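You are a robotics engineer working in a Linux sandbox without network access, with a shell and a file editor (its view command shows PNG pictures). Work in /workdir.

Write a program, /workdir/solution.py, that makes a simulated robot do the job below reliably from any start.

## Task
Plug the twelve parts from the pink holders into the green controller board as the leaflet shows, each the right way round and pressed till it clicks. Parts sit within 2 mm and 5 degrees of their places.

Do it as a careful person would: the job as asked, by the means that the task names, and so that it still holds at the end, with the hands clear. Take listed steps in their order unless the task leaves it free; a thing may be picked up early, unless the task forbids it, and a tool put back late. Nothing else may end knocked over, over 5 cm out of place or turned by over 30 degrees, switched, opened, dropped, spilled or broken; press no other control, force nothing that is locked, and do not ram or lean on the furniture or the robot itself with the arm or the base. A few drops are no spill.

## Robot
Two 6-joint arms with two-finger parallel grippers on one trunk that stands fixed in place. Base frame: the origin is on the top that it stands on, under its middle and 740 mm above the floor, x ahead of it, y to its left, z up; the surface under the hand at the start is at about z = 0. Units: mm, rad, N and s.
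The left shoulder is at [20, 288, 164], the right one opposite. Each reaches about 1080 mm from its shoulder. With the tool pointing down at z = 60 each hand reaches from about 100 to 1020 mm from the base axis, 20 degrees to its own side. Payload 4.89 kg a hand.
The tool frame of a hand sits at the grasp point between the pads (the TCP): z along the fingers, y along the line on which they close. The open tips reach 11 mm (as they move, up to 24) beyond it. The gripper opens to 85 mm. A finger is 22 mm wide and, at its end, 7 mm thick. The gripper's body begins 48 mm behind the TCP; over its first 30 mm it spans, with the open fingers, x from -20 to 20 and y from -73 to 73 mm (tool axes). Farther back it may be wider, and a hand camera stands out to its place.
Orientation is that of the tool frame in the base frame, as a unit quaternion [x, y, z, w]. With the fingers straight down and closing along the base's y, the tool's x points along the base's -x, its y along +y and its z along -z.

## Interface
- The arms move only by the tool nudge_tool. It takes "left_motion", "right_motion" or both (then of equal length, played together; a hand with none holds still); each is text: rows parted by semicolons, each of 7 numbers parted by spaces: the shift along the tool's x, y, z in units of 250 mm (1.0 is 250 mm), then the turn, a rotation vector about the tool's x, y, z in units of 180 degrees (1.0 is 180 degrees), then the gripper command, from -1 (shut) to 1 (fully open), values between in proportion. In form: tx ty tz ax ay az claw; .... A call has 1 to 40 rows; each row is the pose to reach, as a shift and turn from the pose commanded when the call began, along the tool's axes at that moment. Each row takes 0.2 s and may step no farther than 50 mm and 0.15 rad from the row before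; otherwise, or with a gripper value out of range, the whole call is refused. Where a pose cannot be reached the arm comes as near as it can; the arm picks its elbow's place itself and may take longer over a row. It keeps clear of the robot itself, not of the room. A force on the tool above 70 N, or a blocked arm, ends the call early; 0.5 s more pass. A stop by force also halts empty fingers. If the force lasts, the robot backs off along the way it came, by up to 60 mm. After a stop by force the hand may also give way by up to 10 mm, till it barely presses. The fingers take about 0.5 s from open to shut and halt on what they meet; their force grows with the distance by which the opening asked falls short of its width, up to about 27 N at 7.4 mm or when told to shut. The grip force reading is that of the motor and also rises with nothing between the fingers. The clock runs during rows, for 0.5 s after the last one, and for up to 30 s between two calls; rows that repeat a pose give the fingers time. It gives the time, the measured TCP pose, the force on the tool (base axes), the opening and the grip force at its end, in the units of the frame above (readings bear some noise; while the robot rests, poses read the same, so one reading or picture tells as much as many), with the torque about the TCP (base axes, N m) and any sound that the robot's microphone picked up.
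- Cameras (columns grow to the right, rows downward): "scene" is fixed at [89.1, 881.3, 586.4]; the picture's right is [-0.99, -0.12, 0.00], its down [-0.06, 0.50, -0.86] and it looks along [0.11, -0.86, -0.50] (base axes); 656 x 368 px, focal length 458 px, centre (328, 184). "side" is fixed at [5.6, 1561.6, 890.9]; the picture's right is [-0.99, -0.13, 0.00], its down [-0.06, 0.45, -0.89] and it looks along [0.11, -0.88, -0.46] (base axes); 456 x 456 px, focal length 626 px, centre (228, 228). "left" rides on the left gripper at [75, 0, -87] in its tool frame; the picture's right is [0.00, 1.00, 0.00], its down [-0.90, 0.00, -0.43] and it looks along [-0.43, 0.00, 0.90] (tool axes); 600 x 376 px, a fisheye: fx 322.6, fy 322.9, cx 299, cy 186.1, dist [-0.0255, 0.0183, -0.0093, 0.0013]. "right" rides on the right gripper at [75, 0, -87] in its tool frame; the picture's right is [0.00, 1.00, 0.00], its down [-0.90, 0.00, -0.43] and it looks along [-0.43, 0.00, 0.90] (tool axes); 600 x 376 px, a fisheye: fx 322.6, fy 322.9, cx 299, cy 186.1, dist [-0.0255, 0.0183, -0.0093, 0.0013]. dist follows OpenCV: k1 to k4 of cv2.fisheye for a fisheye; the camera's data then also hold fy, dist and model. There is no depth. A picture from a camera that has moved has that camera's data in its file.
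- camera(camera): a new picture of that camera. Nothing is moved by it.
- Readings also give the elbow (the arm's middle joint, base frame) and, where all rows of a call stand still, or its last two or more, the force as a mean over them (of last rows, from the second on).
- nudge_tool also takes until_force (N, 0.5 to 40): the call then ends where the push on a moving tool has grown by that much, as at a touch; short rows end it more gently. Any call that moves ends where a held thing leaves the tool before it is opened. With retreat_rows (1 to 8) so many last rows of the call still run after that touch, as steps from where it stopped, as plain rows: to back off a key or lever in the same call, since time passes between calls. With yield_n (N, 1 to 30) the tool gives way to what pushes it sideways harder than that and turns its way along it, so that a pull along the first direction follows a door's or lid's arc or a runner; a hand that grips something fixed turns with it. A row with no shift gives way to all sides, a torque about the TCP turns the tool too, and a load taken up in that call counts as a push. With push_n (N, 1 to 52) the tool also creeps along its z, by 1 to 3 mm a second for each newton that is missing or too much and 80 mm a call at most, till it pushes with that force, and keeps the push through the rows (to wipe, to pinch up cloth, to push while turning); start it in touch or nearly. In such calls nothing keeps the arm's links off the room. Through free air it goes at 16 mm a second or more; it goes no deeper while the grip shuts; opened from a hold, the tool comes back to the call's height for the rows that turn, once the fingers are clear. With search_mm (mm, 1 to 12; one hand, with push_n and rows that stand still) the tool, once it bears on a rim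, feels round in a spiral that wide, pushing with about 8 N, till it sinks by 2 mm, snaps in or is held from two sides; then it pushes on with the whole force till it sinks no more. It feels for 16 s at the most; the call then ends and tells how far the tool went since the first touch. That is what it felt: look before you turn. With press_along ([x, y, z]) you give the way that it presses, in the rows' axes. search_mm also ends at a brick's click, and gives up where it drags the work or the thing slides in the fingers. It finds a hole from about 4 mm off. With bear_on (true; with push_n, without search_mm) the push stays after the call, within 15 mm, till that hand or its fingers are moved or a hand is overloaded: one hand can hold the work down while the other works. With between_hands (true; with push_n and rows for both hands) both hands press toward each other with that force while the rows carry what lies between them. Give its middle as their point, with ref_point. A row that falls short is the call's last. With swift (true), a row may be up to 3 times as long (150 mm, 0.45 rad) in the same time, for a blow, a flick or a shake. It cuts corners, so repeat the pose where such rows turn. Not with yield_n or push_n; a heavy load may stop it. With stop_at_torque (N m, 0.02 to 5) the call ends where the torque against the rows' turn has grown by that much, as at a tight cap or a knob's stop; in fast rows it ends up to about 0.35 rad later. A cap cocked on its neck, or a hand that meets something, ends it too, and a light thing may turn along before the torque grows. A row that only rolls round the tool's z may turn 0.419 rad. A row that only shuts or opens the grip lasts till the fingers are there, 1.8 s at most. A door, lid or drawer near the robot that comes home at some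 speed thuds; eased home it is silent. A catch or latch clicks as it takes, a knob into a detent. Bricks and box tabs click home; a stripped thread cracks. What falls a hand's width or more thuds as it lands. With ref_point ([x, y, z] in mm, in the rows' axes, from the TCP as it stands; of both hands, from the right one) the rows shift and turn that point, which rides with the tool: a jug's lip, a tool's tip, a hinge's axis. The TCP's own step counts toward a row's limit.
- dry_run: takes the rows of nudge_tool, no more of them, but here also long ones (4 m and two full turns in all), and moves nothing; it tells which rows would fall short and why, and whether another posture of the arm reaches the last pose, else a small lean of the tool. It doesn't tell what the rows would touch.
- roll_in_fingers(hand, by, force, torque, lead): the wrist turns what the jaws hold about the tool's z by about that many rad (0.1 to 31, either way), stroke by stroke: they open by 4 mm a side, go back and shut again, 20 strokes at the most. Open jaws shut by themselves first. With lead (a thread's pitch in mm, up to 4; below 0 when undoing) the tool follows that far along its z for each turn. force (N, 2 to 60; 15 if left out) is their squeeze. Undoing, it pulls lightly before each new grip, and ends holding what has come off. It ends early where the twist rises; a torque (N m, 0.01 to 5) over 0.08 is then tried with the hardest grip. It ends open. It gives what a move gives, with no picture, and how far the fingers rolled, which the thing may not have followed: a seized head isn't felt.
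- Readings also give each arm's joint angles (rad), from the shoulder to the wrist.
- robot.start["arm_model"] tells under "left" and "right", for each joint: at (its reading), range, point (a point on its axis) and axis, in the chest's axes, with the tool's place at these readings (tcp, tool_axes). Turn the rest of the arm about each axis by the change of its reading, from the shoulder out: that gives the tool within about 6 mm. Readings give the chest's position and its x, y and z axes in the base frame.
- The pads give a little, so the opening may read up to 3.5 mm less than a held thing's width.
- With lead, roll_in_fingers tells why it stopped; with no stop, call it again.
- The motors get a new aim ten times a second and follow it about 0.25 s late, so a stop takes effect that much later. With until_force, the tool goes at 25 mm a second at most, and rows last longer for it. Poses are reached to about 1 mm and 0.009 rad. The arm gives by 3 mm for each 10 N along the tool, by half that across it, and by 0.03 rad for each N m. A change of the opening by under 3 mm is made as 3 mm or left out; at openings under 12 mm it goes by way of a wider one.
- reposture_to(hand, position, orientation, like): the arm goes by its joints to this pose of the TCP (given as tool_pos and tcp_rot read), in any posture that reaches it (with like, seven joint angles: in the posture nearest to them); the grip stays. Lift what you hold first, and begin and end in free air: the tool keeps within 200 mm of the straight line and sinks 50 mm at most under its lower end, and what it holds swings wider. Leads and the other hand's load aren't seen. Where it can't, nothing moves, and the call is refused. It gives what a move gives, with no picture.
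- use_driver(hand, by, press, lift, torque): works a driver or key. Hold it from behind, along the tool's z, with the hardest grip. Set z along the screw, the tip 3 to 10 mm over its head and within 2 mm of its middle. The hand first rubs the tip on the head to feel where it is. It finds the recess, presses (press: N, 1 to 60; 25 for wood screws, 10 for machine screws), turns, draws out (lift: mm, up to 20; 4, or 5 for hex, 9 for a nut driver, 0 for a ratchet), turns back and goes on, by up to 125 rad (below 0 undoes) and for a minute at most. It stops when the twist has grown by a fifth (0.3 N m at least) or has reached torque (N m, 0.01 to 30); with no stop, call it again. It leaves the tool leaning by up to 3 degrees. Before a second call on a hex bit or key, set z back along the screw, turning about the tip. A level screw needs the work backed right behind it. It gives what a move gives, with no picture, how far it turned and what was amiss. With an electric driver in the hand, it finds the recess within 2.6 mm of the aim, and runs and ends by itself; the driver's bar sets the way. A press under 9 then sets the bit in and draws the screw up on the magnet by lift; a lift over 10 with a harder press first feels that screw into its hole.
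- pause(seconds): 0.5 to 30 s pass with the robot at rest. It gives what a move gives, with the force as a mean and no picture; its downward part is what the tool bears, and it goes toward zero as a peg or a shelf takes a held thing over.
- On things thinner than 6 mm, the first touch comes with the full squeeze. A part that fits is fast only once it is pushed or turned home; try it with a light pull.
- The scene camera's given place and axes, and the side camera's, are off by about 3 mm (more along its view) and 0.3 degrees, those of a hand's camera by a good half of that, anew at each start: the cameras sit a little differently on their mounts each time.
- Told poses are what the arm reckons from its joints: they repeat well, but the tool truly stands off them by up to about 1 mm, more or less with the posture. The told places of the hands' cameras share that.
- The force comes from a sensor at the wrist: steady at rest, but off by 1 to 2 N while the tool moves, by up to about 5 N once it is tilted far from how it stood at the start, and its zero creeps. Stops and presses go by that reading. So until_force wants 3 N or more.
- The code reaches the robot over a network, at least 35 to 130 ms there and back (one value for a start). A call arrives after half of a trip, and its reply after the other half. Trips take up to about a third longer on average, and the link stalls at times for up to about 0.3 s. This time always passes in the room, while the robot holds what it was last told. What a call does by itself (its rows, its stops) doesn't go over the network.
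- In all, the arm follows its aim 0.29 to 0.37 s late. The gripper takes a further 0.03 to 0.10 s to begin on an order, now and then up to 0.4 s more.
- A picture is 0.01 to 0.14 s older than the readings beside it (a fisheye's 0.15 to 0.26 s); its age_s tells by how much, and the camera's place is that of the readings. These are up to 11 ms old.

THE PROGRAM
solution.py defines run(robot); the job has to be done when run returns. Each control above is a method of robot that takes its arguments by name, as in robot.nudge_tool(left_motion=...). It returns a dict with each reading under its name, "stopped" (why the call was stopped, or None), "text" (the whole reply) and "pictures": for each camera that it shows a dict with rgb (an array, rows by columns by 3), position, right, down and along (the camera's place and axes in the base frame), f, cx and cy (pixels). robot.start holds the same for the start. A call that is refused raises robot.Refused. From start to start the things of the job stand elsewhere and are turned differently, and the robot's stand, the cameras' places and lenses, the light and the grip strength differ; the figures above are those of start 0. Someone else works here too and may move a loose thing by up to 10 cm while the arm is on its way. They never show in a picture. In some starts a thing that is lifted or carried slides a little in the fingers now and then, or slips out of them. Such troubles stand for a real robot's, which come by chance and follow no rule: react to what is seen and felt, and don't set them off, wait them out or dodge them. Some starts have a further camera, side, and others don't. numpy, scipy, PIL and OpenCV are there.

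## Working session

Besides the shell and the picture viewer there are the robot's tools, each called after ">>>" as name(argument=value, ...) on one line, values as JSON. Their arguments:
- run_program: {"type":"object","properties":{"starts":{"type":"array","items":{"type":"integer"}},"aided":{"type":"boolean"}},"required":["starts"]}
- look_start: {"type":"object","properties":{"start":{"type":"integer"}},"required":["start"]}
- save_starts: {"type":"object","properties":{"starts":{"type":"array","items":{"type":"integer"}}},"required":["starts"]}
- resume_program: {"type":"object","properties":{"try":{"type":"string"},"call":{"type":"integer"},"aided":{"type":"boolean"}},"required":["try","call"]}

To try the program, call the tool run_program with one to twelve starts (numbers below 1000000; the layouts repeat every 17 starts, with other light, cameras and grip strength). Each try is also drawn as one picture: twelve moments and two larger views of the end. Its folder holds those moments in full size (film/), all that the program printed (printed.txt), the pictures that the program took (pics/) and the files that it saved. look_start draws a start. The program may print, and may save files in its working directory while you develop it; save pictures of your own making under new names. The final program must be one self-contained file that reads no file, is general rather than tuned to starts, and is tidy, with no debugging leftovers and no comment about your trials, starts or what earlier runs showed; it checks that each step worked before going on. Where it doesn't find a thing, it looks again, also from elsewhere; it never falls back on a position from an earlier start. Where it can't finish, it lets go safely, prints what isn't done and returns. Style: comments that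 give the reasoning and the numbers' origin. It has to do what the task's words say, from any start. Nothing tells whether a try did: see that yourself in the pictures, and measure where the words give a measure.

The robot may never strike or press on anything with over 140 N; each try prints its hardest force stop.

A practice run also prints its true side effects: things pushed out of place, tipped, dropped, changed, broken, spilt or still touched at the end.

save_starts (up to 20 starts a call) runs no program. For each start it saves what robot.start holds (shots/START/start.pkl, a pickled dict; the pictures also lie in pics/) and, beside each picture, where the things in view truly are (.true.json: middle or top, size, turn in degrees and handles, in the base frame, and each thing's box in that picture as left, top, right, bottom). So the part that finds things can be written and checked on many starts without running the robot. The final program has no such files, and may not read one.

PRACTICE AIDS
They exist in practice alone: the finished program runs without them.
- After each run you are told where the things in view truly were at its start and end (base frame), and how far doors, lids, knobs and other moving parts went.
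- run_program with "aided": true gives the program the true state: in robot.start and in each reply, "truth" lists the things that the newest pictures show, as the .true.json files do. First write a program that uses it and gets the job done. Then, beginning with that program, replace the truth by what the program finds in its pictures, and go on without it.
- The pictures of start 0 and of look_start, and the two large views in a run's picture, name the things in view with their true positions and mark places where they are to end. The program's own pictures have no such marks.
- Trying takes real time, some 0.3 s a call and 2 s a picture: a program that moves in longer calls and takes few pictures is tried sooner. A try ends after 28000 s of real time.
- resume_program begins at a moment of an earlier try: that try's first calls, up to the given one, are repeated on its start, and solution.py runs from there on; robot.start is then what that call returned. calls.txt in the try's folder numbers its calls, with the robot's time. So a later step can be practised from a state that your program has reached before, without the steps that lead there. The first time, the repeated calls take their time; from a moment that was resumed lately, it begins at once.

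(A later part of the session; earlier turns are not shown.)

>>> run_program(starts=[0,1,9,16], aided=true)

```text
start 0: the program crashed; ended at 539 s after 246 calls; force stops 0; side effects: none; picture: runs/017_start0/film.png
truly, at the start (base frame, mm): processor module middle [334.0, 376.0, 8.0], turned -174.0 degrees; display module middle [209.0, -319.0, 20.0], turned 59.0 degrees; buzzer middle [215.0, -405.0, 10.0], turned -5.0 degrees; motor driver middle [269.0, 373.0, 11.0], turned -63.0 degrees; speed knob middle [375.0, -39.0, 9.0], turned 118.0 degrees; motor driver middle [195.0, -134.0, 12.0], turned 77.0 degrees; terminal block middle [145.0, 23.0, 11.0], turned 123.0 degrees; fuse middle [369.0, 156.0, 13.0], turned -177.0 degrees; relay middle [130.0, -201.0, 24.0], turned -113.0 degrees; terminal block middle [368.0, 48.0, 11.0], turned 24.0 degrees; controller leaflet middle [525.0, 47.0, 133.0], turned -96.0 degrees; module holder middle [245.0, 260.0, 8.0], turned -90.0 degrees
truly, at the end (base frame, mm): radio card middle [313.0, 97.0, 23.0], turned -90.0 degrees; processor module middle [313.0, 39.0, 22.0], turned -90.0 degrees; display module middle [313.0, -19.0, 24.0], turned -90.0 degrees; buzzer middle [215.0, -405.0, 10.0], turned -5.0 degrees; motor driver middle [179.0, 371.0, 11.0], turned -65.0 degrees; tilt sensor middle [263.0, 39.0, 22.0], turned -90.0 degrees; speed knob middle [263.0, -19.0, 29.0], turned -89.0 degrees; motor driver middle [263.0, 97.0, 26.0], turned -90.0 degrees; terminal block middle [145.0, 23.0, 11.0], turned 123.0 degrees; fuse middle [212.0, 16.0, 22.0], turned 80.0 degrees; relay middle [130.0, -201.0, 24.0], turned -113.0 degrees; terminal block middle [368.0, 48.0, 11.0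], turned 24.0 degrees; module holder middle [245.0, 260.0, 8.0], turned -90.0 degrees; controller leaflet middle [525.0, 47.0, 133.0], turned -96.0 degrees; module holder middle [133.0, -264.0, 8.0], turned -77.0 degrees; roller middle [236.0, 480.0, 22.0], turned 0.0 degrees
Traceback (most recent call last):
  File "solution.py", line 1819, in run
    try: _run(Logged(robot))
         ~~~~^^^^^^^^^^^^^^^
  File "solution.py", line 1786, in run
    if step(scene, index):
       ~~~~^^^^^^^^^^^^^^
  File "solution.py", line 1756, in step
    part = min((part for part in scene.loose if part.kind == kind), key=lambda part: length(part.middle - seats[0, :3, 3]))
ValueError: min() iterable argument is empty

start 1: the program ran to its end; ended at 937 s after 444 calls; force stops 0; side effects: none; picture: runs/017_start1/film.png
truly, at the start (base frame, mm): radio card middle [260.0, 50.0, 12.0], turned 179.0 degrees; processor module middle [501.0, 150.0, 8.0], turned 115.0 degrees; display module middle [261.0, -235.0, 13.0], turned 151.0 degrees; buzzer middle [145.0, -76.0, 12.0], turned 77.0 degrees; motor driver middle [365.0, 65.0, 12.0], turned 108.0 degrees; tilt sensor middle [111.0, -45.0, 8.0], turned -112.0 degrees; speed knob middle [388.0, -265.0, 9.0], turned 108.0 degrees; motor driver middle [165.0, -144.0, 12.0], turned 129.0 degrees; terminal block middle [145.0, 217.0, 11.0], turned -119.0 degrees; fuse middle [181.0, 311.0, 13.0], turned 46.0 degrees; relay middle [201.0, -394.0, 14.0], turned 179.0 degrees; terminal block middle [299.0, -512.0, 11.0], turned 84.0 degrees; controller leaflet middle [543.0, -160.0, 133.0], turned -96.0 degrees; module holder middle [295.0, 160.0, 8.0], turned -90.0 degrees; roller middle [378.0, 380.0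, 22.0], turned 0.0 degrees; roller middle [332.0, 380.0, 22.0], turned 0.0 degrees
truly, at the end (base frame, mm): radio card middle [363.0, -3.0, 23.0], turned -90.0 degrees; processor module middle [363.0, -61.0, 22.0], turned -89.0 degrees; display module middle [363.0, -119.0, 24.0], turned -90.0 degrees; buzzer middle [363.0, -177.0, 24.0], turned -92.0 degrees; motor driver middle [313.0, -177.0, 26.0], turned -90.0 degrees; tilt sensor middle [313.0, -61.0, 22.0], turned -90.0 degrees; speed knob middle [313.0, -119.0, 29.0], turned -89.0 degrees; motor driver middle [313.0, -3.0, 26.0], turned -90.0 degrees; terminal block middle [263.0, -3.0, 24.0], turned -90.0 degrees; fuse middle [263.0, -61.0, 27.0], turned -90.0 degrees; relay middle [319.0, -269.0, 24.0], turned 159.0 degrees; terminal block middle [263.0, -177.0, 24.0], turned -90.0 degrees; module holder middle [295.0, -340.0, 8.0], turned -90.0 degrees; controller leaflet middle [541.0, -116.0, 133.0], turned -98.0 degrees; module holder middle [295.0, 160.0, 8.0], turned -90.0 degrees

start 9: the program ran to its end; ended at 681 s after 344 calls; force stops 0; side effects: none; picture: runs/017_start9/film.png
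truly, at the start (base frame, mm): radio card middle [301.0, 103.0, 13.0], turned -161.0 degrees; processor module middle [463.0, 267.0, 8.0], turned -107.0 degrees; display module middle [266.0, -457.0, 10.0], turned 79.0 degrees; buzzer middle [143.0, -130.0, 10.0], turned -96.0 degrees; motor driver middle [131.0, 18.0, 12.0], turned -107.0 degrees; tilt sensor middle [210.0, 102.0, 8.0], turned 91.0 degrees; speed knob middle [330.0, -187.0, 9.0], turned -170.0 degrees; motor driver middle [358.0, -251.0, 12.0], turned -36.0 degrees; terminal block middle [355.0, 129.0, 11.0], turned 87.0 degrees; fuse middle [63.0, 195.0, 13.0], turned 64.0 degrees; relay middle [71.0, -302.0, 14.0], turned 138.0 degrees; terminal block middle [115.0, -71.0, 11.0], turned 79.0 degrees; controller leaflet middle [523.0, -6.0, 133.0], turned -100.0 degrees; module holder middle [245.0, -290.0, 8.0], turned -90.0 degrees
truly, at the end (base frame, mm): radio card middle [313.0, 47.0, 23.0], turned -91.0 degrees; processor module middle [313.0, -11.0, 22.0], turned -90.0 degrees; display module middle [313.0, -69.0, 24.0], turned -90.0 degrees; buzzer middle [313.0, -127.0, 25.0], turned -90.0 degrees; motor driver middle [263.0, 47.0, 26.0], turned -91.0 degrees; tilt sensor middle [210.0, 102.0, 8.0], turned 91.0 degrees; speed knob middle [263.0, -69.0, 29.0], turned -92.0 degrees; motor driver middle [263.0, -127.0, 26.0], turned -90.0 degrees; terminal block middle [355.0, 129.0, 11.0], turned 87.0 degrees; fuse middle [194.0, -61.0, 22.0], turned -145.0 degrees; relay middle [71.0, -302.0, 14.0], turned 138.0 degrees; terminal block middle [213.0, 47.0, 24.0], turned -90.0 degrees; module holder middle [245.0, -290.0, 8.0], turned -90.0 degrees; controller leaflet middle [523.0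, -6.0, 133.0], turned -100.0 degrees; module holder middle [245.0, 210.0, 8.0], turned -90.0 degrees

start 16: the program ran to its end; ended at 930 s after 431 calls; force stops 0; side effects: none; picture: runs/017_start16/film.png
truly, at the start (base frame, mm): radio card middle [413.0, -63.0, 10.0], turned 69.0 degrees; processor module middle [319.0, 106.0, 12.0], turned 178.0 degrees; display module middle [180.0, -3.0, 10.0], turned -12.0 degrees; buzzer middle [439.0, -277.0, 12.0], turned 109.0 degrees; motor driver middle [169.0, 307.0, 12.0], turned -92.0 degrees; tilt sensor middle [413.0, 220.0, 8.0], turned 23.0 degrees; speed knob middle [427.0, -121.0, 11.0], turned -93.0 degrees; motor driver middle [279.0, -352.0, 22.0], turned -91.0 degrees; terminal block middle [250.0, 131.0, 21.0], turned 32.0 degrees; fuse middle [265.0, 345.0, 13.0], turned 147.0 degrees; relay middle [167.0, -129.0, 14.0], turned 40.0 degrees; terminal block middle [140.0, -190.0, 11.0], turned 94.0 degrees; controller leaflet middle [563.0, -5.0, 133.0], turned -94.0 degrees; module holder middle [285.0, -331.0, 8.0], turned -86.0 degrees; roller middle [378.0, 430.0, 22.0], turned 0.0 degrees; roller middle [332.0, 430.0, 22.0], turned 0.0 degrees
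truly, at the end (base frame, mm): radio card middle [363.0, 47.0, 23.0], turned -90.0 degrees; processor module middle [363.0, -11.0, 22.0], turned -90.0 degrees; display module middle [363.0, -69.0, 24.0], turned -90.0 degrees; buzzer middle [363.0, -127.0, 24.0], turned -88.0 degrees; motor driver middle [313.0, 47.0, 26.0], turned -90.0 degrees; tilt sensor middle [313.0, -11.0, 22.0], turned -89.0 degrees; speed knob middle [529.0, -328.0, 11.0], turned -150.0 degrees; motor driver middle [313.0, -127.0, 26.0], turned -90.0 degrees; terminal block middle [263.0, 47.0, 24.0], turned -90.0 degrees; fuse middle [289.0, -34.0, 18.0], turned -60.0 degrees; relay middle [263.0, -69.0, 28.0], turned -89.0 degrees; terminal block middle [263.0, -127.0, 24.0], turned -90.0 degrees; module holder middle [285.0, -331.0, 8.0], turned -86.0 degrees; controller leaflet middle [563.0, -5.0, 133.0], turned -94.0 degrees; module holder middle [302.0, 205.0, 8.0], turned -94.0 degrees
```

```bash
cd /workdir/runs; cat 017_start1/out.txt | cut -c1-330
```

```text
[41] found [('cpu', 501.0, 151.0, 9.0, 0.56), ('relay', 200.0, -394.0, 13.0, 0.46), ('knob', 387.0, -266.0, 8.0, 0.44), ('terminal', 144.0, 218.0, 11.0, 0.42), ('display', 260.0, -235.0, 11.0, 0.4), ('tilt', 111.0, -44.0, 8.0, 0.38), ('motor', 164.0, -143.0, 13.0, 0.38), ('radio', 260.0, 51.0, 13.0, 0.37), ('terminal', 298.0, -5
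[41] ('radio', -87, 53) 82.9
[45]    examine radio n2 [259.1  50.9  13.1] z 0.98 c 0.29 lead 0.27
[45]    move left cost 2.2 plugs True width 20.0 play 5.0 lean 0 tilt 11
[49]    hover c 0.33 [-0.7  -0.05  0.    0.   -0.   -0.01]
[52]    down [-0.24 -0.03 -0.1   0.   -0.    0.  ] None
[53]    gap 19.9 of 20.0 force [-0.1 -0.4  0.5] 27.0
[57]    held c 0.44 [ 1.15  0.13 -1.08] [ 0.1  0.  -0. ]
[57]    board 0.54 [ 0.55  0.3  -0.    0.    0.   -0.  ]
[58]    aim [-0.14 -0.44 -9.01 -0.    0.   -0.  ]
[59]    push [-1.36  0.25  2.01] [-0.3 -0.3  0.6] None stopped in row 5 (left hand): it sank and bears again, or is held from two sides; the commanded pose is now the measured one
[59]     ["left joints allow a turn about the tool's z of: [3.665, -2.269]", 'the left tool went since the first touch: [-1.3, 0.8, -6.5]', 'head pan, tilt: [-0.028, 1.129]', 'heard: snap', 'stopped in row 5 (left hand): it sank and bears again, or is held from two sides; the commanded pose is now the measured one']
[61] ('cpu', -29, 53) 138.3
[66]    examine cpu n2 [500.7 150.1   9. ] z 1.00 c 0.80 lead 0.54
[66]    move left cost 2.2 plugs True width 30.0 play 5.0 lean 0 tilt 0
[68]    hover c 0.73 [-0.39  0.29 -0.    0.   -0.   -0.01]
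[71]    down [ 0.17  0.7  -0.5   0.01 -0.   -0.01] None
[72]    gap 30.0 of 30.0 force [ 0.  -0.1  0.5] 26.6
[77]    held c 0.13 [-1.15  0.47  0.53] [ 0.2 -0.7 -0.1]
[77]    board 0.47 [-0.16  0.25  0.    0.    0.    0.  ]
[78]    aim [ 0.48 -0.1  -8.75  0.   -0.   -0.01]
[79]    push [-0.27  0.13 -1.75] [-0.1 -0.1 -0.3] None stopped in row 5 (left hand): it sank and bears again, or is held from two sides; the commanded pose is now the measured one
[79]     ["left joints allow a turn about the tool's z of: [5.411, -0.698]", 'the left tool went since the first touch: [-0.4, -0.3, -6.3]', 'head pan, tilt: [-0.028, 1.129]', 'heard: snap', 'stopped in row 5 (left hand): it sank and bears again, or is held from two sides; the commanded pose is now the measured one']
[81] ('display', 29, 53) 181.4
[87]    examine display n2 [ 260.7 -234.8   12.7] z 0.95 c 0.46 lead 0.15
[87]    move left cost 4.2 plugs True width 38.0 play 5.0 lean 8 tilt 10
[89]    hover c 0.55 [ 0.11  0.08  0.02 -0.    0.   -0.  ]
[92]    down [-0.11  0.22  0.33  0.    0.   -0.  ] None
[93]    gap 37.9 of 38.0 force [0.  0.3 0.4] 27.1
[97]    held c 0.44 [-0.16 -0.07  0.66] [ 0.7 -2.1  0. ]
[97]    board 0.54 [0.43 0.46 0.   0.   0.   0.  ]
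[98]    aim [-1.33  0.06 -9.33 -0.    0.    0.  ]
[99]    push [ 0.36 -0.14 -2.38] [0.4 0.3 0. ] None stopped in row 5 (left hand): it sank and bears again, or is held from two sides; the commanded pose is now the measured one
[99]     ["left joints allow a turn about the tool's z of: [3.84, -2.094]", 'the left tool went since the first touch: [-0.2, 0.1, -7.2]', 'head pan, tilt: [-0.028, 1.129]', 'heard: snap', 'stopped in row 5 (left hand): it sank and bears again, or is held from two sides; the commanded pose is now the measured one']
[101] ('buzzer', 87, 53) 219.2
[107]    examine buzzer n2 [144.9 -76.1  12. ] z -0.03 c 0.36 lead 0.71
[110]    examine buzzer n3 [144.8 -76.4  12. ] z -0.04 c 0.35 lead 0.67
[110]    move right cost 15.2 plugs False width 24.0 play 5.0 lean 90 tilt 6
[115]    hover c 0.33 [ 0.43  1.32  0.84 -0.    0.    0.  ]
[118]    down [-0.19  0.11  0.42  0.   -0.    0.  ] None
[119]    gap 23.5 of 24.0 force [ 0.7  0.1 -0.1] 26.5
[124]    held c 0.31 [-0.91 -0.41  3.01] [-0.  -0.4 -1.3]
[126]    set down [-0.1  0.1 -3. ] None
[133]    examine buzzer n2 [ 425.1 -465.8   12.7] z -0.02 c 0.41 lead 0.72
[135]    examine buzzer n3 [ 425.1 -465.8   12.1] z 0.02 c 0.41 lead 0.71
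[135]    move right cost 15.1 plugs False width 24.0 play 5.0 lean 90 tilt 5
[137]    hover c 0.41 [-0.16 -0.29  0.23 -0.02  0.01 -0.  ]
[140]    down [-0.05  0.12  0.81  0.   -0.   -0.  ] None
[141]    gap 23.5 of 24.0 force [-0.2 -0.1 -0.3] 27.2
[145]    held c 0.33 [-3.05  0.76  3.53] [ 0.3 -0.6 -1.4]
[147]    set down [-0.1  0.1 -3.1] None
[155]    examine buzzer n2 [ 420.7 -471.1   11.5] z 0.02 c 0.37 lead 0.67
[157]    examine buzzer n3 [ 419.9 -471.    12.3] z 0.01 c 0.39 lead 0.73
[157]    move right cost 10.6 plugs False width 24.0 play 5.0 lean 60 tilt 30
[160]    hover c 0.50 [-0.36 -0.34 -0.21  0.02 -0.02  0.  ]
[163]    down [-0.22 -0.3  -0.23 -0.   -0.    0.  ] None
[164]    gap 23.5 of 24.0 force [ 2.2 -0.2 -0.2] 26.1
[170]    held c 0.48 [-1.06 -0.36  0.61] [ 0.2 -1.  -0.9]
[172]    set down [-0.4  0.3 -2.5] None
[180]    examine buzzer n2 [579.9 240.9  10.3] z 1.00 c 0.51 lead 0.18
[180]    move left cost 2.1 plugs True width 24.0 play 5.0 lean 0 tilt 0
[184]    hover c 0.58 [-0.21  1.56 -0.   -0.    0.    0.01]
[187]    down [-0.44 -0.2   0.06  0.    0.   -0.  ] None
[188]    gap 23.5 of 24.0 force [-0.3  0.2  0.5] 26.9
[193]    held c 0.28 [-1.    0.2   1.26] [ 0.2  0.4 -0.8]
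[193]    board 0.46 [-0.02  0.36  0.    0.    0.    0.  ]
[194]    aim [-0.25  0.34 -9.04  0.    0.    0.  ]
[195]    push [ 0.85 -0.55 -5.86] [ 0.9 -0.9  1.1] None stopped in row 5 (left hand): it sank and bears again, or is held from two sides; the commanded pose is now the measured one
[195]     ["left joints allow a turn about the tool's z of: [4.363, -1.745]", 'the left tool went since the first touch: [0.1, -0.8, -5.8]', 'head pan, tilt: [-0.028, 1.129]', 'stopped in row 5 (left hand): it sank and bears again, or is held from two sides; the commanded pose is now the measured one']
[197] ('tilt', -29, 3) 412.1
[203]    examine tilt n2 [110.8 -45.5   8.4] z 1.00 c 0.61 lead 0.26
[203]    move right cost 4.3 plugs True width 22.0 play 5.0 lean 8 tilt 8
[208]    hover c 0.43 [-1.02 -1.22 -0.    0.   -0.    0.01]
[211]    down [ 0.2   0.37 -0.06  0.   -0.01 -0.  ] None
[212]    gap 22.1 of 22.0 force [-0.1 -0.1  0.5] 26.4
[216]    held c 0.21 [-0.37 -0.71  0.04] [ 0.2 -0.3  0. ]
[216]    board 0.57 [-0.44 -0.4   0.    0.    0.    0.  ]
[217]    aim [-1.54 -0.1  -9.35 -0.    0.   -0.  ]
[218]    push [-0.79  0.93 -0.53] [-0.7 -0.8  1.3] None stopped in row 5 (right hand): it sank and bears again, or is held from two sides; the commanded pose is now the measured one
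[218]     ["right joints allow a turn about the tool's z of: [5.585, -0.524]", 'the right tool went since the first touch: [-0.3, 0.9, -1.3]', 'head pan, tilt: [-0.028, 1.129]', 'heard: snap', 'stopped in row 5 (right hand): it sank and bears again, or is held from two sides; the commanded pose is now the measured one']
[220] ('knob', 29, 3) 458.9
[226]    examine knob n2 [ 372.  -255.8    8.6] z 1.00 c 0.33 lead 0.18
[226]    move left cost 1.7 plugs True width 21.8 play 5.0 lean 0 tilt 0
[230]    hover c 0.63 [-1.06  0.02 -0.   -0.   -0.    0.03]
[233]    down [-0.27  0.03 -0.22  0.01  0.    0.  ] None
[234]    gap 22.1 of 21.8 force [-0.6  0.   0.5] 27.3
[239]    held c 0.20 [-2.97  0.22  1.61] [-0.1 -0.7  2.5]
[239]    board 0.49 [ 0.04  0.09  0.    0.    0.   -0.  ]
[240]    aim [  0.44  -0.52 -11.55   0.    -0.     0.  ]
[241]    push [-1.64 -0.13 -7.54] [ 0.9 -1.   1.3] None stopped in row 5 (left hand): it sank and bears again, or is held from two sides; the commanded pose is now the measured one
[241]     ["left joints allow a turn about the tool's z of: [0.349, -5.585]", 'the left tool went since the first touch: [-1.9, -0.2, -14.9]', 'head pan, tilt: [-0.028, 1.129]', 'heard: snap', 'stopped in row 5 (left hand): it sank and bears again, or is held from two sides; the commanded pose is now the measured one']
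[243] ('motor', -87, 3) 506.0
[249]    examine motor n2 [364.3  64.3  12.3] z 0.47 c 0.51 lead 0.29
[251]    examine motor n3 [364.3  64.5  12.5] z 0.47 c 0.46 lead 0.38
[251]    move left cost 6.1 plugs True width 28.0 play 5.0 lean 8 tilt 54
[254]    hover c 0.46 [ 0.25  0.3   0.48  0.   -0.   -0.  ]
[257]    down [ 0.55  0.16  0.18  0.   -0.   -0.  ] None
[258]    gap 28.1 of 28.0 force [ 0.5 -0.5  0.5] 26.6
[259] TROUBLE the left hand stopped 0 mm short (stopped in row 6 (left hand): the held thing left the tool; the commanded pose is now the measured one)
[265]    examine motor n2 [376.1  71.9  11. ] z 0.00 c 0.36 lead 0.23
[268]    examine motor n3 [376.   71.9  11. ] z 0.00 c 0.36 lead 0.27
[268]    move right cost 14.2 plugs False width 28.0 play 5.0 lean 30 tilt 60
[272]    hover c 0.47 [-0.   -0.63  0.6  -0.    0.    0.  ]
[275]    down [ 0.1  -0.22  0.65 -0.   -0.    0.  ] None
[276]    gap 28.1 of 28.0 force [-3.5 -2.1 -0.1] 26.4
[281]    held c 0.26 [-2.06  0.38  2.59] [ 0.1 -2.1  0. ]
[283]    set down [-0.1  0.2 -0. ] stopped in row 7 (right hand): the force on the tool changed by as much as was asked; the commanded pose now lies on the row's line, as far along as the tool got
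[292]    examine motor n2 [ 164.3 -142.6   12. ] z 1.00 c 0.50 lead 0.31
[292]    move left cost 2.1 plugs True width 28.0 play 5.0 lean 0 tilt 0
[296]    hover c 0.49 [-0.3   0.72 -0.    0.   -0.   -0.  ]
[299]    down [-0.03 -0.02 -0.33  0.    0.   -0.  ] None
[300]    gap 28.1 of 28.0 force [ 0.7 -0.7  1. ] 27.2
[304]    held c 0.29 [ 1.29 -0.43 -0.75] [-1.2  0.2 -0.3]
[304]    board 0.51 [ 0.43  0.2   0.    0.    0.   -0.  ]
[305]    aim [-0.39 -0.01 -8.76 -0.   -0.    0.  ]
[306]    push [-0.22 -0.06  0.66] [0.8 0.2 1.6] None stopped in row 5 (left hand): it sank and bears again, or is held from two sides; the commanded pose is now the measured one
[306]     ["left joints allow a turn about the tool's z of: [2.094, -3.84]", 'the left tool went since the first touch: [-0.3, 0.3, -5.5]', 'head pan, tilt: [-0.028, 1.129]', 'heard: snap', 'stopped in row 5 (left hand): it sank and bears again, or is held from two sides; the commanded pose is now the measured one']
[308] ('motor', 87, 3) 637.4
[314]    examine motor n2 [ 422.8 -470.5   12. ] z 1.00 c 0.47 lead 0.27
[314]    move right cost 2.1 plugs True width 28.0 play 5.0 lean 0 tilt 0
[317]    hover c 0.52 [ 1.37 -0.76  0.    0.   -0.   -0.  ]
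[320]    down [ 0.21 -0.75 -0.13 -0.    0.01 -0.01] None
[321]    gap 28.1 of 28.0 force [0.  0.1 0.3] 26.7
[326]    held c 0.39 [ 1.71 -1.24 -0.2 ] [-0.3 -2.8 -0.1]
[326]    board 0.59 [-0.15 -0.28 -0.    0.    0.   -0.  ]
[327]    aim [ 1.2  -0.29 -8.95 -0.   -0.    0.  ]
[328]    push [ 0.26  0.27 -0.1 ] [ 0.2  0.8 -0.8] None stopped in row 5 (right hand): it sank and bears again, or is held from two sides; the commanded pose is now the measured one
[328]     ["right joints allow a turn about the tool's z of: [1.047, -4.887]", 'the right tool went since the first touch: [0.3, 0.0, -1.6]', 'head pan, tilt: [-0.028, 1.129]', 'heard: snap', 'stopped in row 5 (right hand): it sank and bears again, or is held from two sides; the commanded pose is now the measured one']
[330] ('fuse', -29, -47) 687.3
[336]    examine fuse n2 [180.3 312.5  20.2] z -1.00 c 0.43 lead 0.01
[339]    examine fuse n3 [180.1 312.3  13.3] z 1.00 c 0.34 lead 0.03
[343]    examine fuse n4 [180.4 312.4  13.3] z 1.00 c 0.33 lead 0.03
[343]    move right cost 2.9 plugs True width 28.8 play 5.0 lean 8 tilt 8
[346]    hover c 0.52 [-0.3   0.19  0.    0.   -0.    0.01]
[349]    down [-0.55 -0.15  0.27  0.    0.    0.  ] None
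[350]    gap 28.8 of 28.8 force [0.  0.1 1.1] 26.5
[354]    held c 0.33 [ 1.37 -0.03  7.38] [ 0.  -4.5  0.2]
[354]    board 0.61 [-0.11 -0.03 -0.    0.    0.   -0.  ]
[355]    aim [-0.45  0.7  -9.25 -0.    0.   -0.  ]
[356]    push [ 2.19 -0.1  -3.54] [-0.7  0.   1.7] None stopped in row 5 (right hand): it sank and bears again, or is held from two sides; the commanded pose is now the measured one
[356]     ["right joints allow a turn about the tool's z of: [2.269, -3.665]", 'the right tool went since the first touch: [1.9, -1.2, -8.6]', 'head pan, tilt: [-0.028, 1.129]', 'heard: snap', 'stopped in row 5 (right hand): it sank and bears again, or is held from two sides; the commanded pose is now the measured one']
[358] ('relay', 29, -47) 747.2
[364]    examine relay n2 [ 199.5 -393.2   14.3] z 1.00 c 0.56 lead 0.19
[364]    move left cost 6.0 plugs False width 17.0 play 5.0 lean 22 tilt 22
[370]    hover c 0.51 [-0.09  1.13 -0.   -0.   -0.   -0.02]
[373]    down [-0.32 -0.14 -0.2  -0.    0.    0.01] None
[374]    gap 16.8 of 17.0 force [ 0.5 -0.1  1.5] 26.9
[376] TROUBLE the left hand stopped 121 mm short (stopped in row 12 (left hand): the held thing left the tool; the commanded pose is now the measured one)
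[383]    examine relay n2 [ 170.9 -402.    34.3] z -0.99 c 0.00 lead -0.06
[383] TROUBLE no relay there
[394]    examine relay n2 [ 125.4 -405.    38.9] z 0.19 c 0.01 lead 0.00
[394] TROUBLE no relay there
[399]    examine relay n2 [ 129.5 -396.5   28.8] z -0.59 c 0.02 lead 0.00
[399] TROUBLE no relay there
[399] ('terminal', -87, -47) 836.1
[404]    examine terminal n2 [144.1 217.3  10.9] z 1.00 c 0.46 lead 0.12
[404]    move right cost 1.3 plugs True width 15.0 play 5.0 lean 0 tilt 0
[408]    hover c 0.46 [-0.67 -0.23 -0.   -0.   -0.    0.01]
[411]    down [-0.01  0.18  0.54 -0.    0.    0.01] None
[412]    gap 15.1 of 15.0 force [-0.2  0.2 -0.2] 26.7
[418]    held c 0.20 [ 0.3  -1.59 -0.17] [ 0.1 -1.2 -0.1]
[418]    board 0.39 [-0.12 -0.19 -0.    0.    0.    0.  ]
[419]    aim [ 0.3  -0.49 -9.97 -0.    0.    0.  ]
[420]    push [-0.72  0.98 -0.13] [-0.1  0.2  0.1] None stopped in row 5 (right hand): it sank and bears again, or is held from two sides; the commanded pose is now the measured one
[420]     ["right joints allow a turn about the tool's z of: [0.524, -5.411]", 'the right tool went since the first touch: [-0.3, 0.6, -5.2]', 'head pan, tilt: [-0.028, 1.129]', 'heard: snap', 'stopped in row 5 (right hand): it sank and bears again, or is held from two sides; the commanded pose is now the measured one']
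[422] ('terminal', 87, -47) 888.4
[428]    examine terminal n2 [ 297.6 -511.1   10.9] z 1.00 c 0.37 lead 0.14
[428]    move right cost 2.1 plugs True width 15.0 play 5.0 lean 8 tilt 8
[431]    hover c 0.70 [ 0.41 -0.54  0.    0.   -0.   -0.03]
[434]    down [-0.28 -0.11 -0.09 -0.01 -0.   -0.  ] None
[435]    gap 15.1 of 15.0 force [ 0.7  0.8 -0.4] 26.8
[440]    held c 0.22 [ 0.61 -1.22  1.13] [-0.1 -1.1 -0.2]
[440]    board 0.48 [0.12 0.05 0.   0.   0.   0.  ]
[441]    aim [-1.68 -0.91 -9.02  0.    0.    0.01]
[442]    push [-0.4  -0.49 -1.34] [-0.7 -0.2  0.6] None stopped in row 5 (right hand): it sank and bears again, or is held from two sides; the commanded pose is now the measured one
[442]     ["right joints allow a turn about the tool's z of: [0.873, -5.061]", 'the right tool went since the first touch: [-0.2, -0.1, -1.0]', 'head pan, tilt: [-0.028, 1.129]', 'heard: snap', 'stopped in row 5 (right hand): it sank and bears again, or is held from two sides; the commanded pose is now the measured one']
[444] real 1199 cpu 80 MB 993
```

```bash
cd /workdir/runs; for s in 0 9 16; do echo == $s; grep -E "found|TROUBLE|push|see:|real|^\[[0-9]*\] \(" 017_start$s/out.txt | cut -c1-420; done
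```

```text
== 0
[40] found [('buzzer', 216.0, -404.0, 18.0, 0.56), ('knob', 376.0, -38.0, 10.0, 0.51), ('terminal', 145.0, 23.0, 11.0, 0.48), ('cpu', 334.0, 377.0, 12.0, 0.44), ('terminal', 369.0, 48.0, 11.0, 0.41), ('motor', 270.0, 373.0, 14.0, 0.38), ('motor', 196.0, -134.0, 13.0, 0.37), ('fuse', 370.0, 158.0, 14.0, 0.37), ('display', 210.0, -318.0, 21.0, 0.33), ('tilt', 54.0, 241.0, 10.0, 0.28), ('radio', 94.0, 93.0, 10.0, 0.24)]
[40] ('radio', -87, 53) 83.2
[62]    push [-0.5   1.2  -0.57] [0.7 0.5 1.3] None stopped in row 5 (right hand): it sank and bears again, or is held from two sides; the commanded pose is now the measured one
[64] ('cpu', -29, 53) 149.6
[86]    push [ 0.19 -1.05 -0.43] [0.5 0.7 2.1] None stopped in row 5 (left hand): it sank and bears again, or is held from two sides; the commanded pose is now the measured one
[88] ('display', 29, 53) 208.6
[111]    push [ 0.16 -0.78 -0.78] [0.2 0.2 1.9] None stopped in row 5 (left hand): it sank and bears again, or is held from two sides; the commanded pose is now the measured one
[113] ('buzzer', 87, 53) 266.9
[119] TROUBLE the left hand stopped 9 mm short (None)
[120] TROUBLE the left hand stopped 9 mm short (None)
[121] TROUBLE the left hand stopped 9 mm short (None)
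[122] TROUBLE the left hand stopped 9 mm short (None)
[122] ('tilt', -29, 3) 294.0
[143]    push [-0.42 -0.49 -0.36] [ 0.5 -0.8  2.6] None stopped in row 5 (right hand): it sank and bears again, or is held from two sides; the commanded pose is now the measured one
[145] ('knob', 29, 3) 340.6
[166]    push [-0.72  0.58 -5.9 ] [0.8 0.5 2.1] None stopped in row 5 (left hand): it sank and bears again, or is held from two sides; the commanded pose is now the measured one
[168] ('motor', -87, 3) 389.9
[188]    push [ 0.15 -1.49 -1.08] [0.1 1.8 1.4] None stopped in row 5 (left hand): it sank and bears again, or is held from two sides; the commanded pose is now the measured one
[190] ('motor', 87, 3) 434.5
[196] TROUBLE no motor there
[200] TROUBLE no motor there
[207] TROUBLE no motor there
[213] TROUBLE no motor there
[215] ('fuse', -29, -47) 479.1
[234] TROUBLE the fuse isn't seen in the fingers
[244] TROUBLE no way to grip the fuse
[246] TROUBLE no way to grip the fuse
[246] TROUBLE no way to grip the fuse
[246] ('relay', 29, -47) 538.5
[246] real 695 cpu 68 MB 902
== 9
[38] found [('relay', 70.0, -304.0, 14.0, 0.52), ('display', 266.0, -458.0, 9.0, 0.49), ('knob', 329.0, -187.0, 10.0, 0.48), ('cpu', 464.0, 266.0, 9.0, 0.47), ('buzzer', 142.0, -130.0, 9.0, 0.42), ('motor', 358.0, -251.0, 13.0, 0.41), ('terminal', 114.0, -71.0, 10.0, 0.41), ('motor', 131.0, 17.0, 13.0, 0.38), ('fuse', 61.0, 194.0, 12.0, 0.34), ('tilt', 208.0, 101.0, 9.0, 0.34), ('terminal', 259.0, -150.0, 17.0, 0.28)
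[38] ('radio', -87, 53) 74.0
[81]    push [0.34 0.22 0.34] [-0.2  0.   1.4] None stopped in row 5 (left hand): it sank and bears again, or is held from two sides; the commanded pose is now the measured one
[83] ('cpu', -29, 53) 176.2
[101]    push [ 0.34  0.33 -1.24] [ 0.4 -1.   1.6] None stopped in row 5 (left hand): it sank and bears again, or is held from two sides; the commanded pose is now the measured one
[103] ('display', 29, 53) 216.5
[125]    push [ 2.05  0.43 -2.16] [ 0.  -1.1  1.4] None stopped in row 5 (right hand): it sank and bears again, or is held from two sides; the commanded pose is now the measured one
[127] ('buzzer', 87, 53) 268.5
[147]    push [ 0.19 -1.26  2.09] [-0.1  0.2  1.4] None stopped in row 5 (left hand): it sank and bears again, or is held from two sides; the commanded pose is now the measured one
[149] ('tilt', -29, 3) 311.5
[157] TROUBLE the tilt has moved
[159] TROUBLE the tilt has moved
[161] TROUBLE the tilt has moved
[163] TROUBLE the tilt has moved
[163] ('knob', 29, 3) 333.2
[180]    push [ 0.53  0.54 -0.7 ] [0.4 0.2 2.3] None stopped in row 5 (left hand): it sank and bears again, or is held from two sides; the commanded pose is now the measured one
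[182] ('motor', -87, 3) 364.8
[201]    push [ 0.91 -0.44 -0.39] [-1.   0.8  1.7] None stopped in row 5 (left hand): it sank and bears again, or is held from two sides; the commanded pose is now the measured one
[203] ('motor', 87, 3) 407.8
[220]    push [0.59 0.53 0.56] [-0.5  0.4  1.7] None stopped in row 5 (left hand): it sank and bears again, or is held from two sides; the commanded pose is now the measured one
[222] ('fuse', -29, -47) 438.8
[247] TROUBLE the fuse isn't seen in the fingers
[255] TROUBLE no fuse there
[262] TROUBLE no fuse there
[269] TROUBLE no fuse there
[271] ('relay', 29, -47) 533.7
[279] TROUBLE the left hand stopped 6 mm short (None)
[280] TROUBLE the left hand stopped 6 mm short (None)
[281] TROUBLE the left hand stopped 5 mm short (None)
[282] TROUBLE the left hand stopped 5 mm short (None)
[282] ('terminal', -87, -47) 564.1
[300]    push [ 1.44  0.18 -1.58] [-0.4 -0.1  2.1] None stopped in row 5 (left hand): it sank and bears again, or is held from two sides; the commanded pose is now the measured one
[302] ('terminal', 87, -47) 601.6
[308] TROUBLE no terminal there
[320] TROUBLE no terminal there
[332] TROUBLE no terminal there
[342] TROUBLE no terminal there
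[344] real 884 cpu 80 MB 1051
== 16
[39] found [('cpu', 319.0, 106.0, 13.0, 0.61), ('radio', 413.0, -63.0, 9.0, 0.55), ('tilt', 412.0, 220.0, 8.0, 0.53), ('knob', 427.0, -120.0, 11.0, 0.53), ('motor', 169.0, 308.0, 15.0, 0.52), ('relay', 167.0, -129.0, 13.0, 0.51), ('terminal', 139.0, -190.0, 9.0, 0.49), ('display', 180.0, -3.0, 9.0, 0.44), ('motor', 280.0, -353.0, 19.0, 0.43), ('terminal', 250.0, 132.0, 20.0, 0.42), ('buzzer', 438.0, -277.0, 9.0, 0.24
[39] ('radio', -87, 53) 79.9
[59]    push [-0.23  0.1  -0.36] [-0.3  0.2  1.4] None stopped in row 5 (left hand): it sank and bears again, or is held from two sides; the commanded pose is now the measured one
[61] ('cpu', -29, 53) 143.2
[81]    push [-1.5  -0.01 -4.83] [ 0.  -0.5  1.4] None stopped in row 5 (left hand): it sank and bears again, or is held from two sides; the commanded pose is now the measured one
[83] ('display', 29, 53) 193.9
[101]    push [-0.07  0.58 -1.15] [ 1.  -0.5  1.3] None stopped in row 5 (left hand): it sank and bears again, or is held from two sides; the commanded pose is now the measured one
[103] ('buzzer', 87, 53) 237.3
[144]    push [  3.4    0.51 -11.84] [0.2 1.8 2.1] None stopped in row 5 (right hand): it sank and bears again, or is held from two sides; the commanded pose is now the measured one
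[146] ('tilt', -29, 3) 332.5
[164] TROUBLE the tilt isn't seen in the fingers
[185]    push [-0.28 -0.54 -1.07] [ 0.6 -0.2  1.2] None stopped in row 5 (left hand): it sank and bears again, or is held from two sides; the commanded pose is now the measured one
[187] ('knob', 29, 3) 412.9
[237] TROUBLE the knob isn't seen in the fingers
[276] TROUBLE the knob has moved
[276] ('motor', -87, 3) 604.5
[296]    push [ 0.17 -0.8  -0.85] [-0.1  1.6  0.9] None stopped in row 5 (right hand): it sank and bears again, or is held from two sides; the commanded pose is now the measured one
[298] ('motor', 87, 3) 657.4
[317]    push [-0.49  0.03  0.08] [ 0.3 -1.1 -0.4] None stopped in row 5 (left hand): it sank and bears again, or is held from two sides; the commanded pose is now the measured one
[319] ('fuse', -29, -47) 703.8
[344] TROUBLE the fuse isn't seen in the fingers
[351] TROUBLE no fuse there
[358] TROUBLE no fuse there
[364] TROUBLE no fuse there
[366] ('relay', 29, -47) 796.0
[385]    push [-0.58 -1.1  -3.64] [-0.2 -1.1 -0.2] None stopped in row 5 (left hand): it sank and bears again, or is held from two sides; the commanded pose is now the measured one
[387] ('terminal', -87, -47) 842.6
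[407]    push [-0.77  0.02 -0.92] [ 0.5 -0.4  0.8] None stopped in row 5 (left hand): it sank and bears again, or is held from two sides; the commanded pose is now the measured one
[409] ('terminal', 87, -47) 884.6
[429]    push [-0.23 -1.36 -2.99] [-0.2 -1.4  0.8] None stopped in row 5 (left hand): it sank and bears again, or is held from two sides; the commanded pose is now the measured one
[431] real 1175 cpu 86 MB 1054
```

```bash
cd /workdir; ls; wc -l src/*.py dev/*.py; ls runs | tail -20; free -m
```

```text
dev
pics
runs
shots
solution.py
src
start0
v
   143 src/a_geometry.py
   113 src/b_body.py
   279 src/c_motion.py
   119 src/d_bench.py
   169 src/e_board.py
   341 src/f_parts.py
    49 src/g_looking.py
    67 src/h_finding.py
   158 src/i_grips.py
   175 src/j_scene.py
   134 src/k_handling.py
    47 src/z_run.py
     5 dev/build.py
    21 dev/fake.py
    79 dev/lib.py
    17 dev/logm.py
    14 dev/mont.py
    63 dev/r_data.py
    37 dev/r_dry.py
    13 dev/r_log.py
    17 dev/r_survey.py
    27 dev/r_wrap.py
     9 dev/t1.py
     7 dev/t2.py
     7 dev/t3.py
     9 dev/t4.py
    14 dev/t5.py
    17 dev/t6.py
     9 dev/t7.py
    20 dev/t8.py
    45 dev/t_board.py
    16 dev/t_board2.py
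    18 dev/t_board3.py
    12 dev/t_conf.py
    42 dev/t_dim.py
    15 dev/t_find.py
    17 dev/t_fit.py
    19 dev/t_kin.py
    21 dev/t_top.py
    17 dev/truth.py
    45 dev/x_base.py
    17 dev/x_cam.py
    38 dev/x_kin.py
  2501 total
010_start4
011_start4
012_start4
013_start10
014_start10
014_start14
014_start2
015_start18
015_start19
015_start24
015_start26
015_start31
015_start33
016_start19
016_start2
016_start36
017_start0
017_start1
017_start16
017_start9
               total        used        free      shared  buff/cache   available
Mem:            3984         245        3835          13          55        3739
Swap:              0           0           0
```

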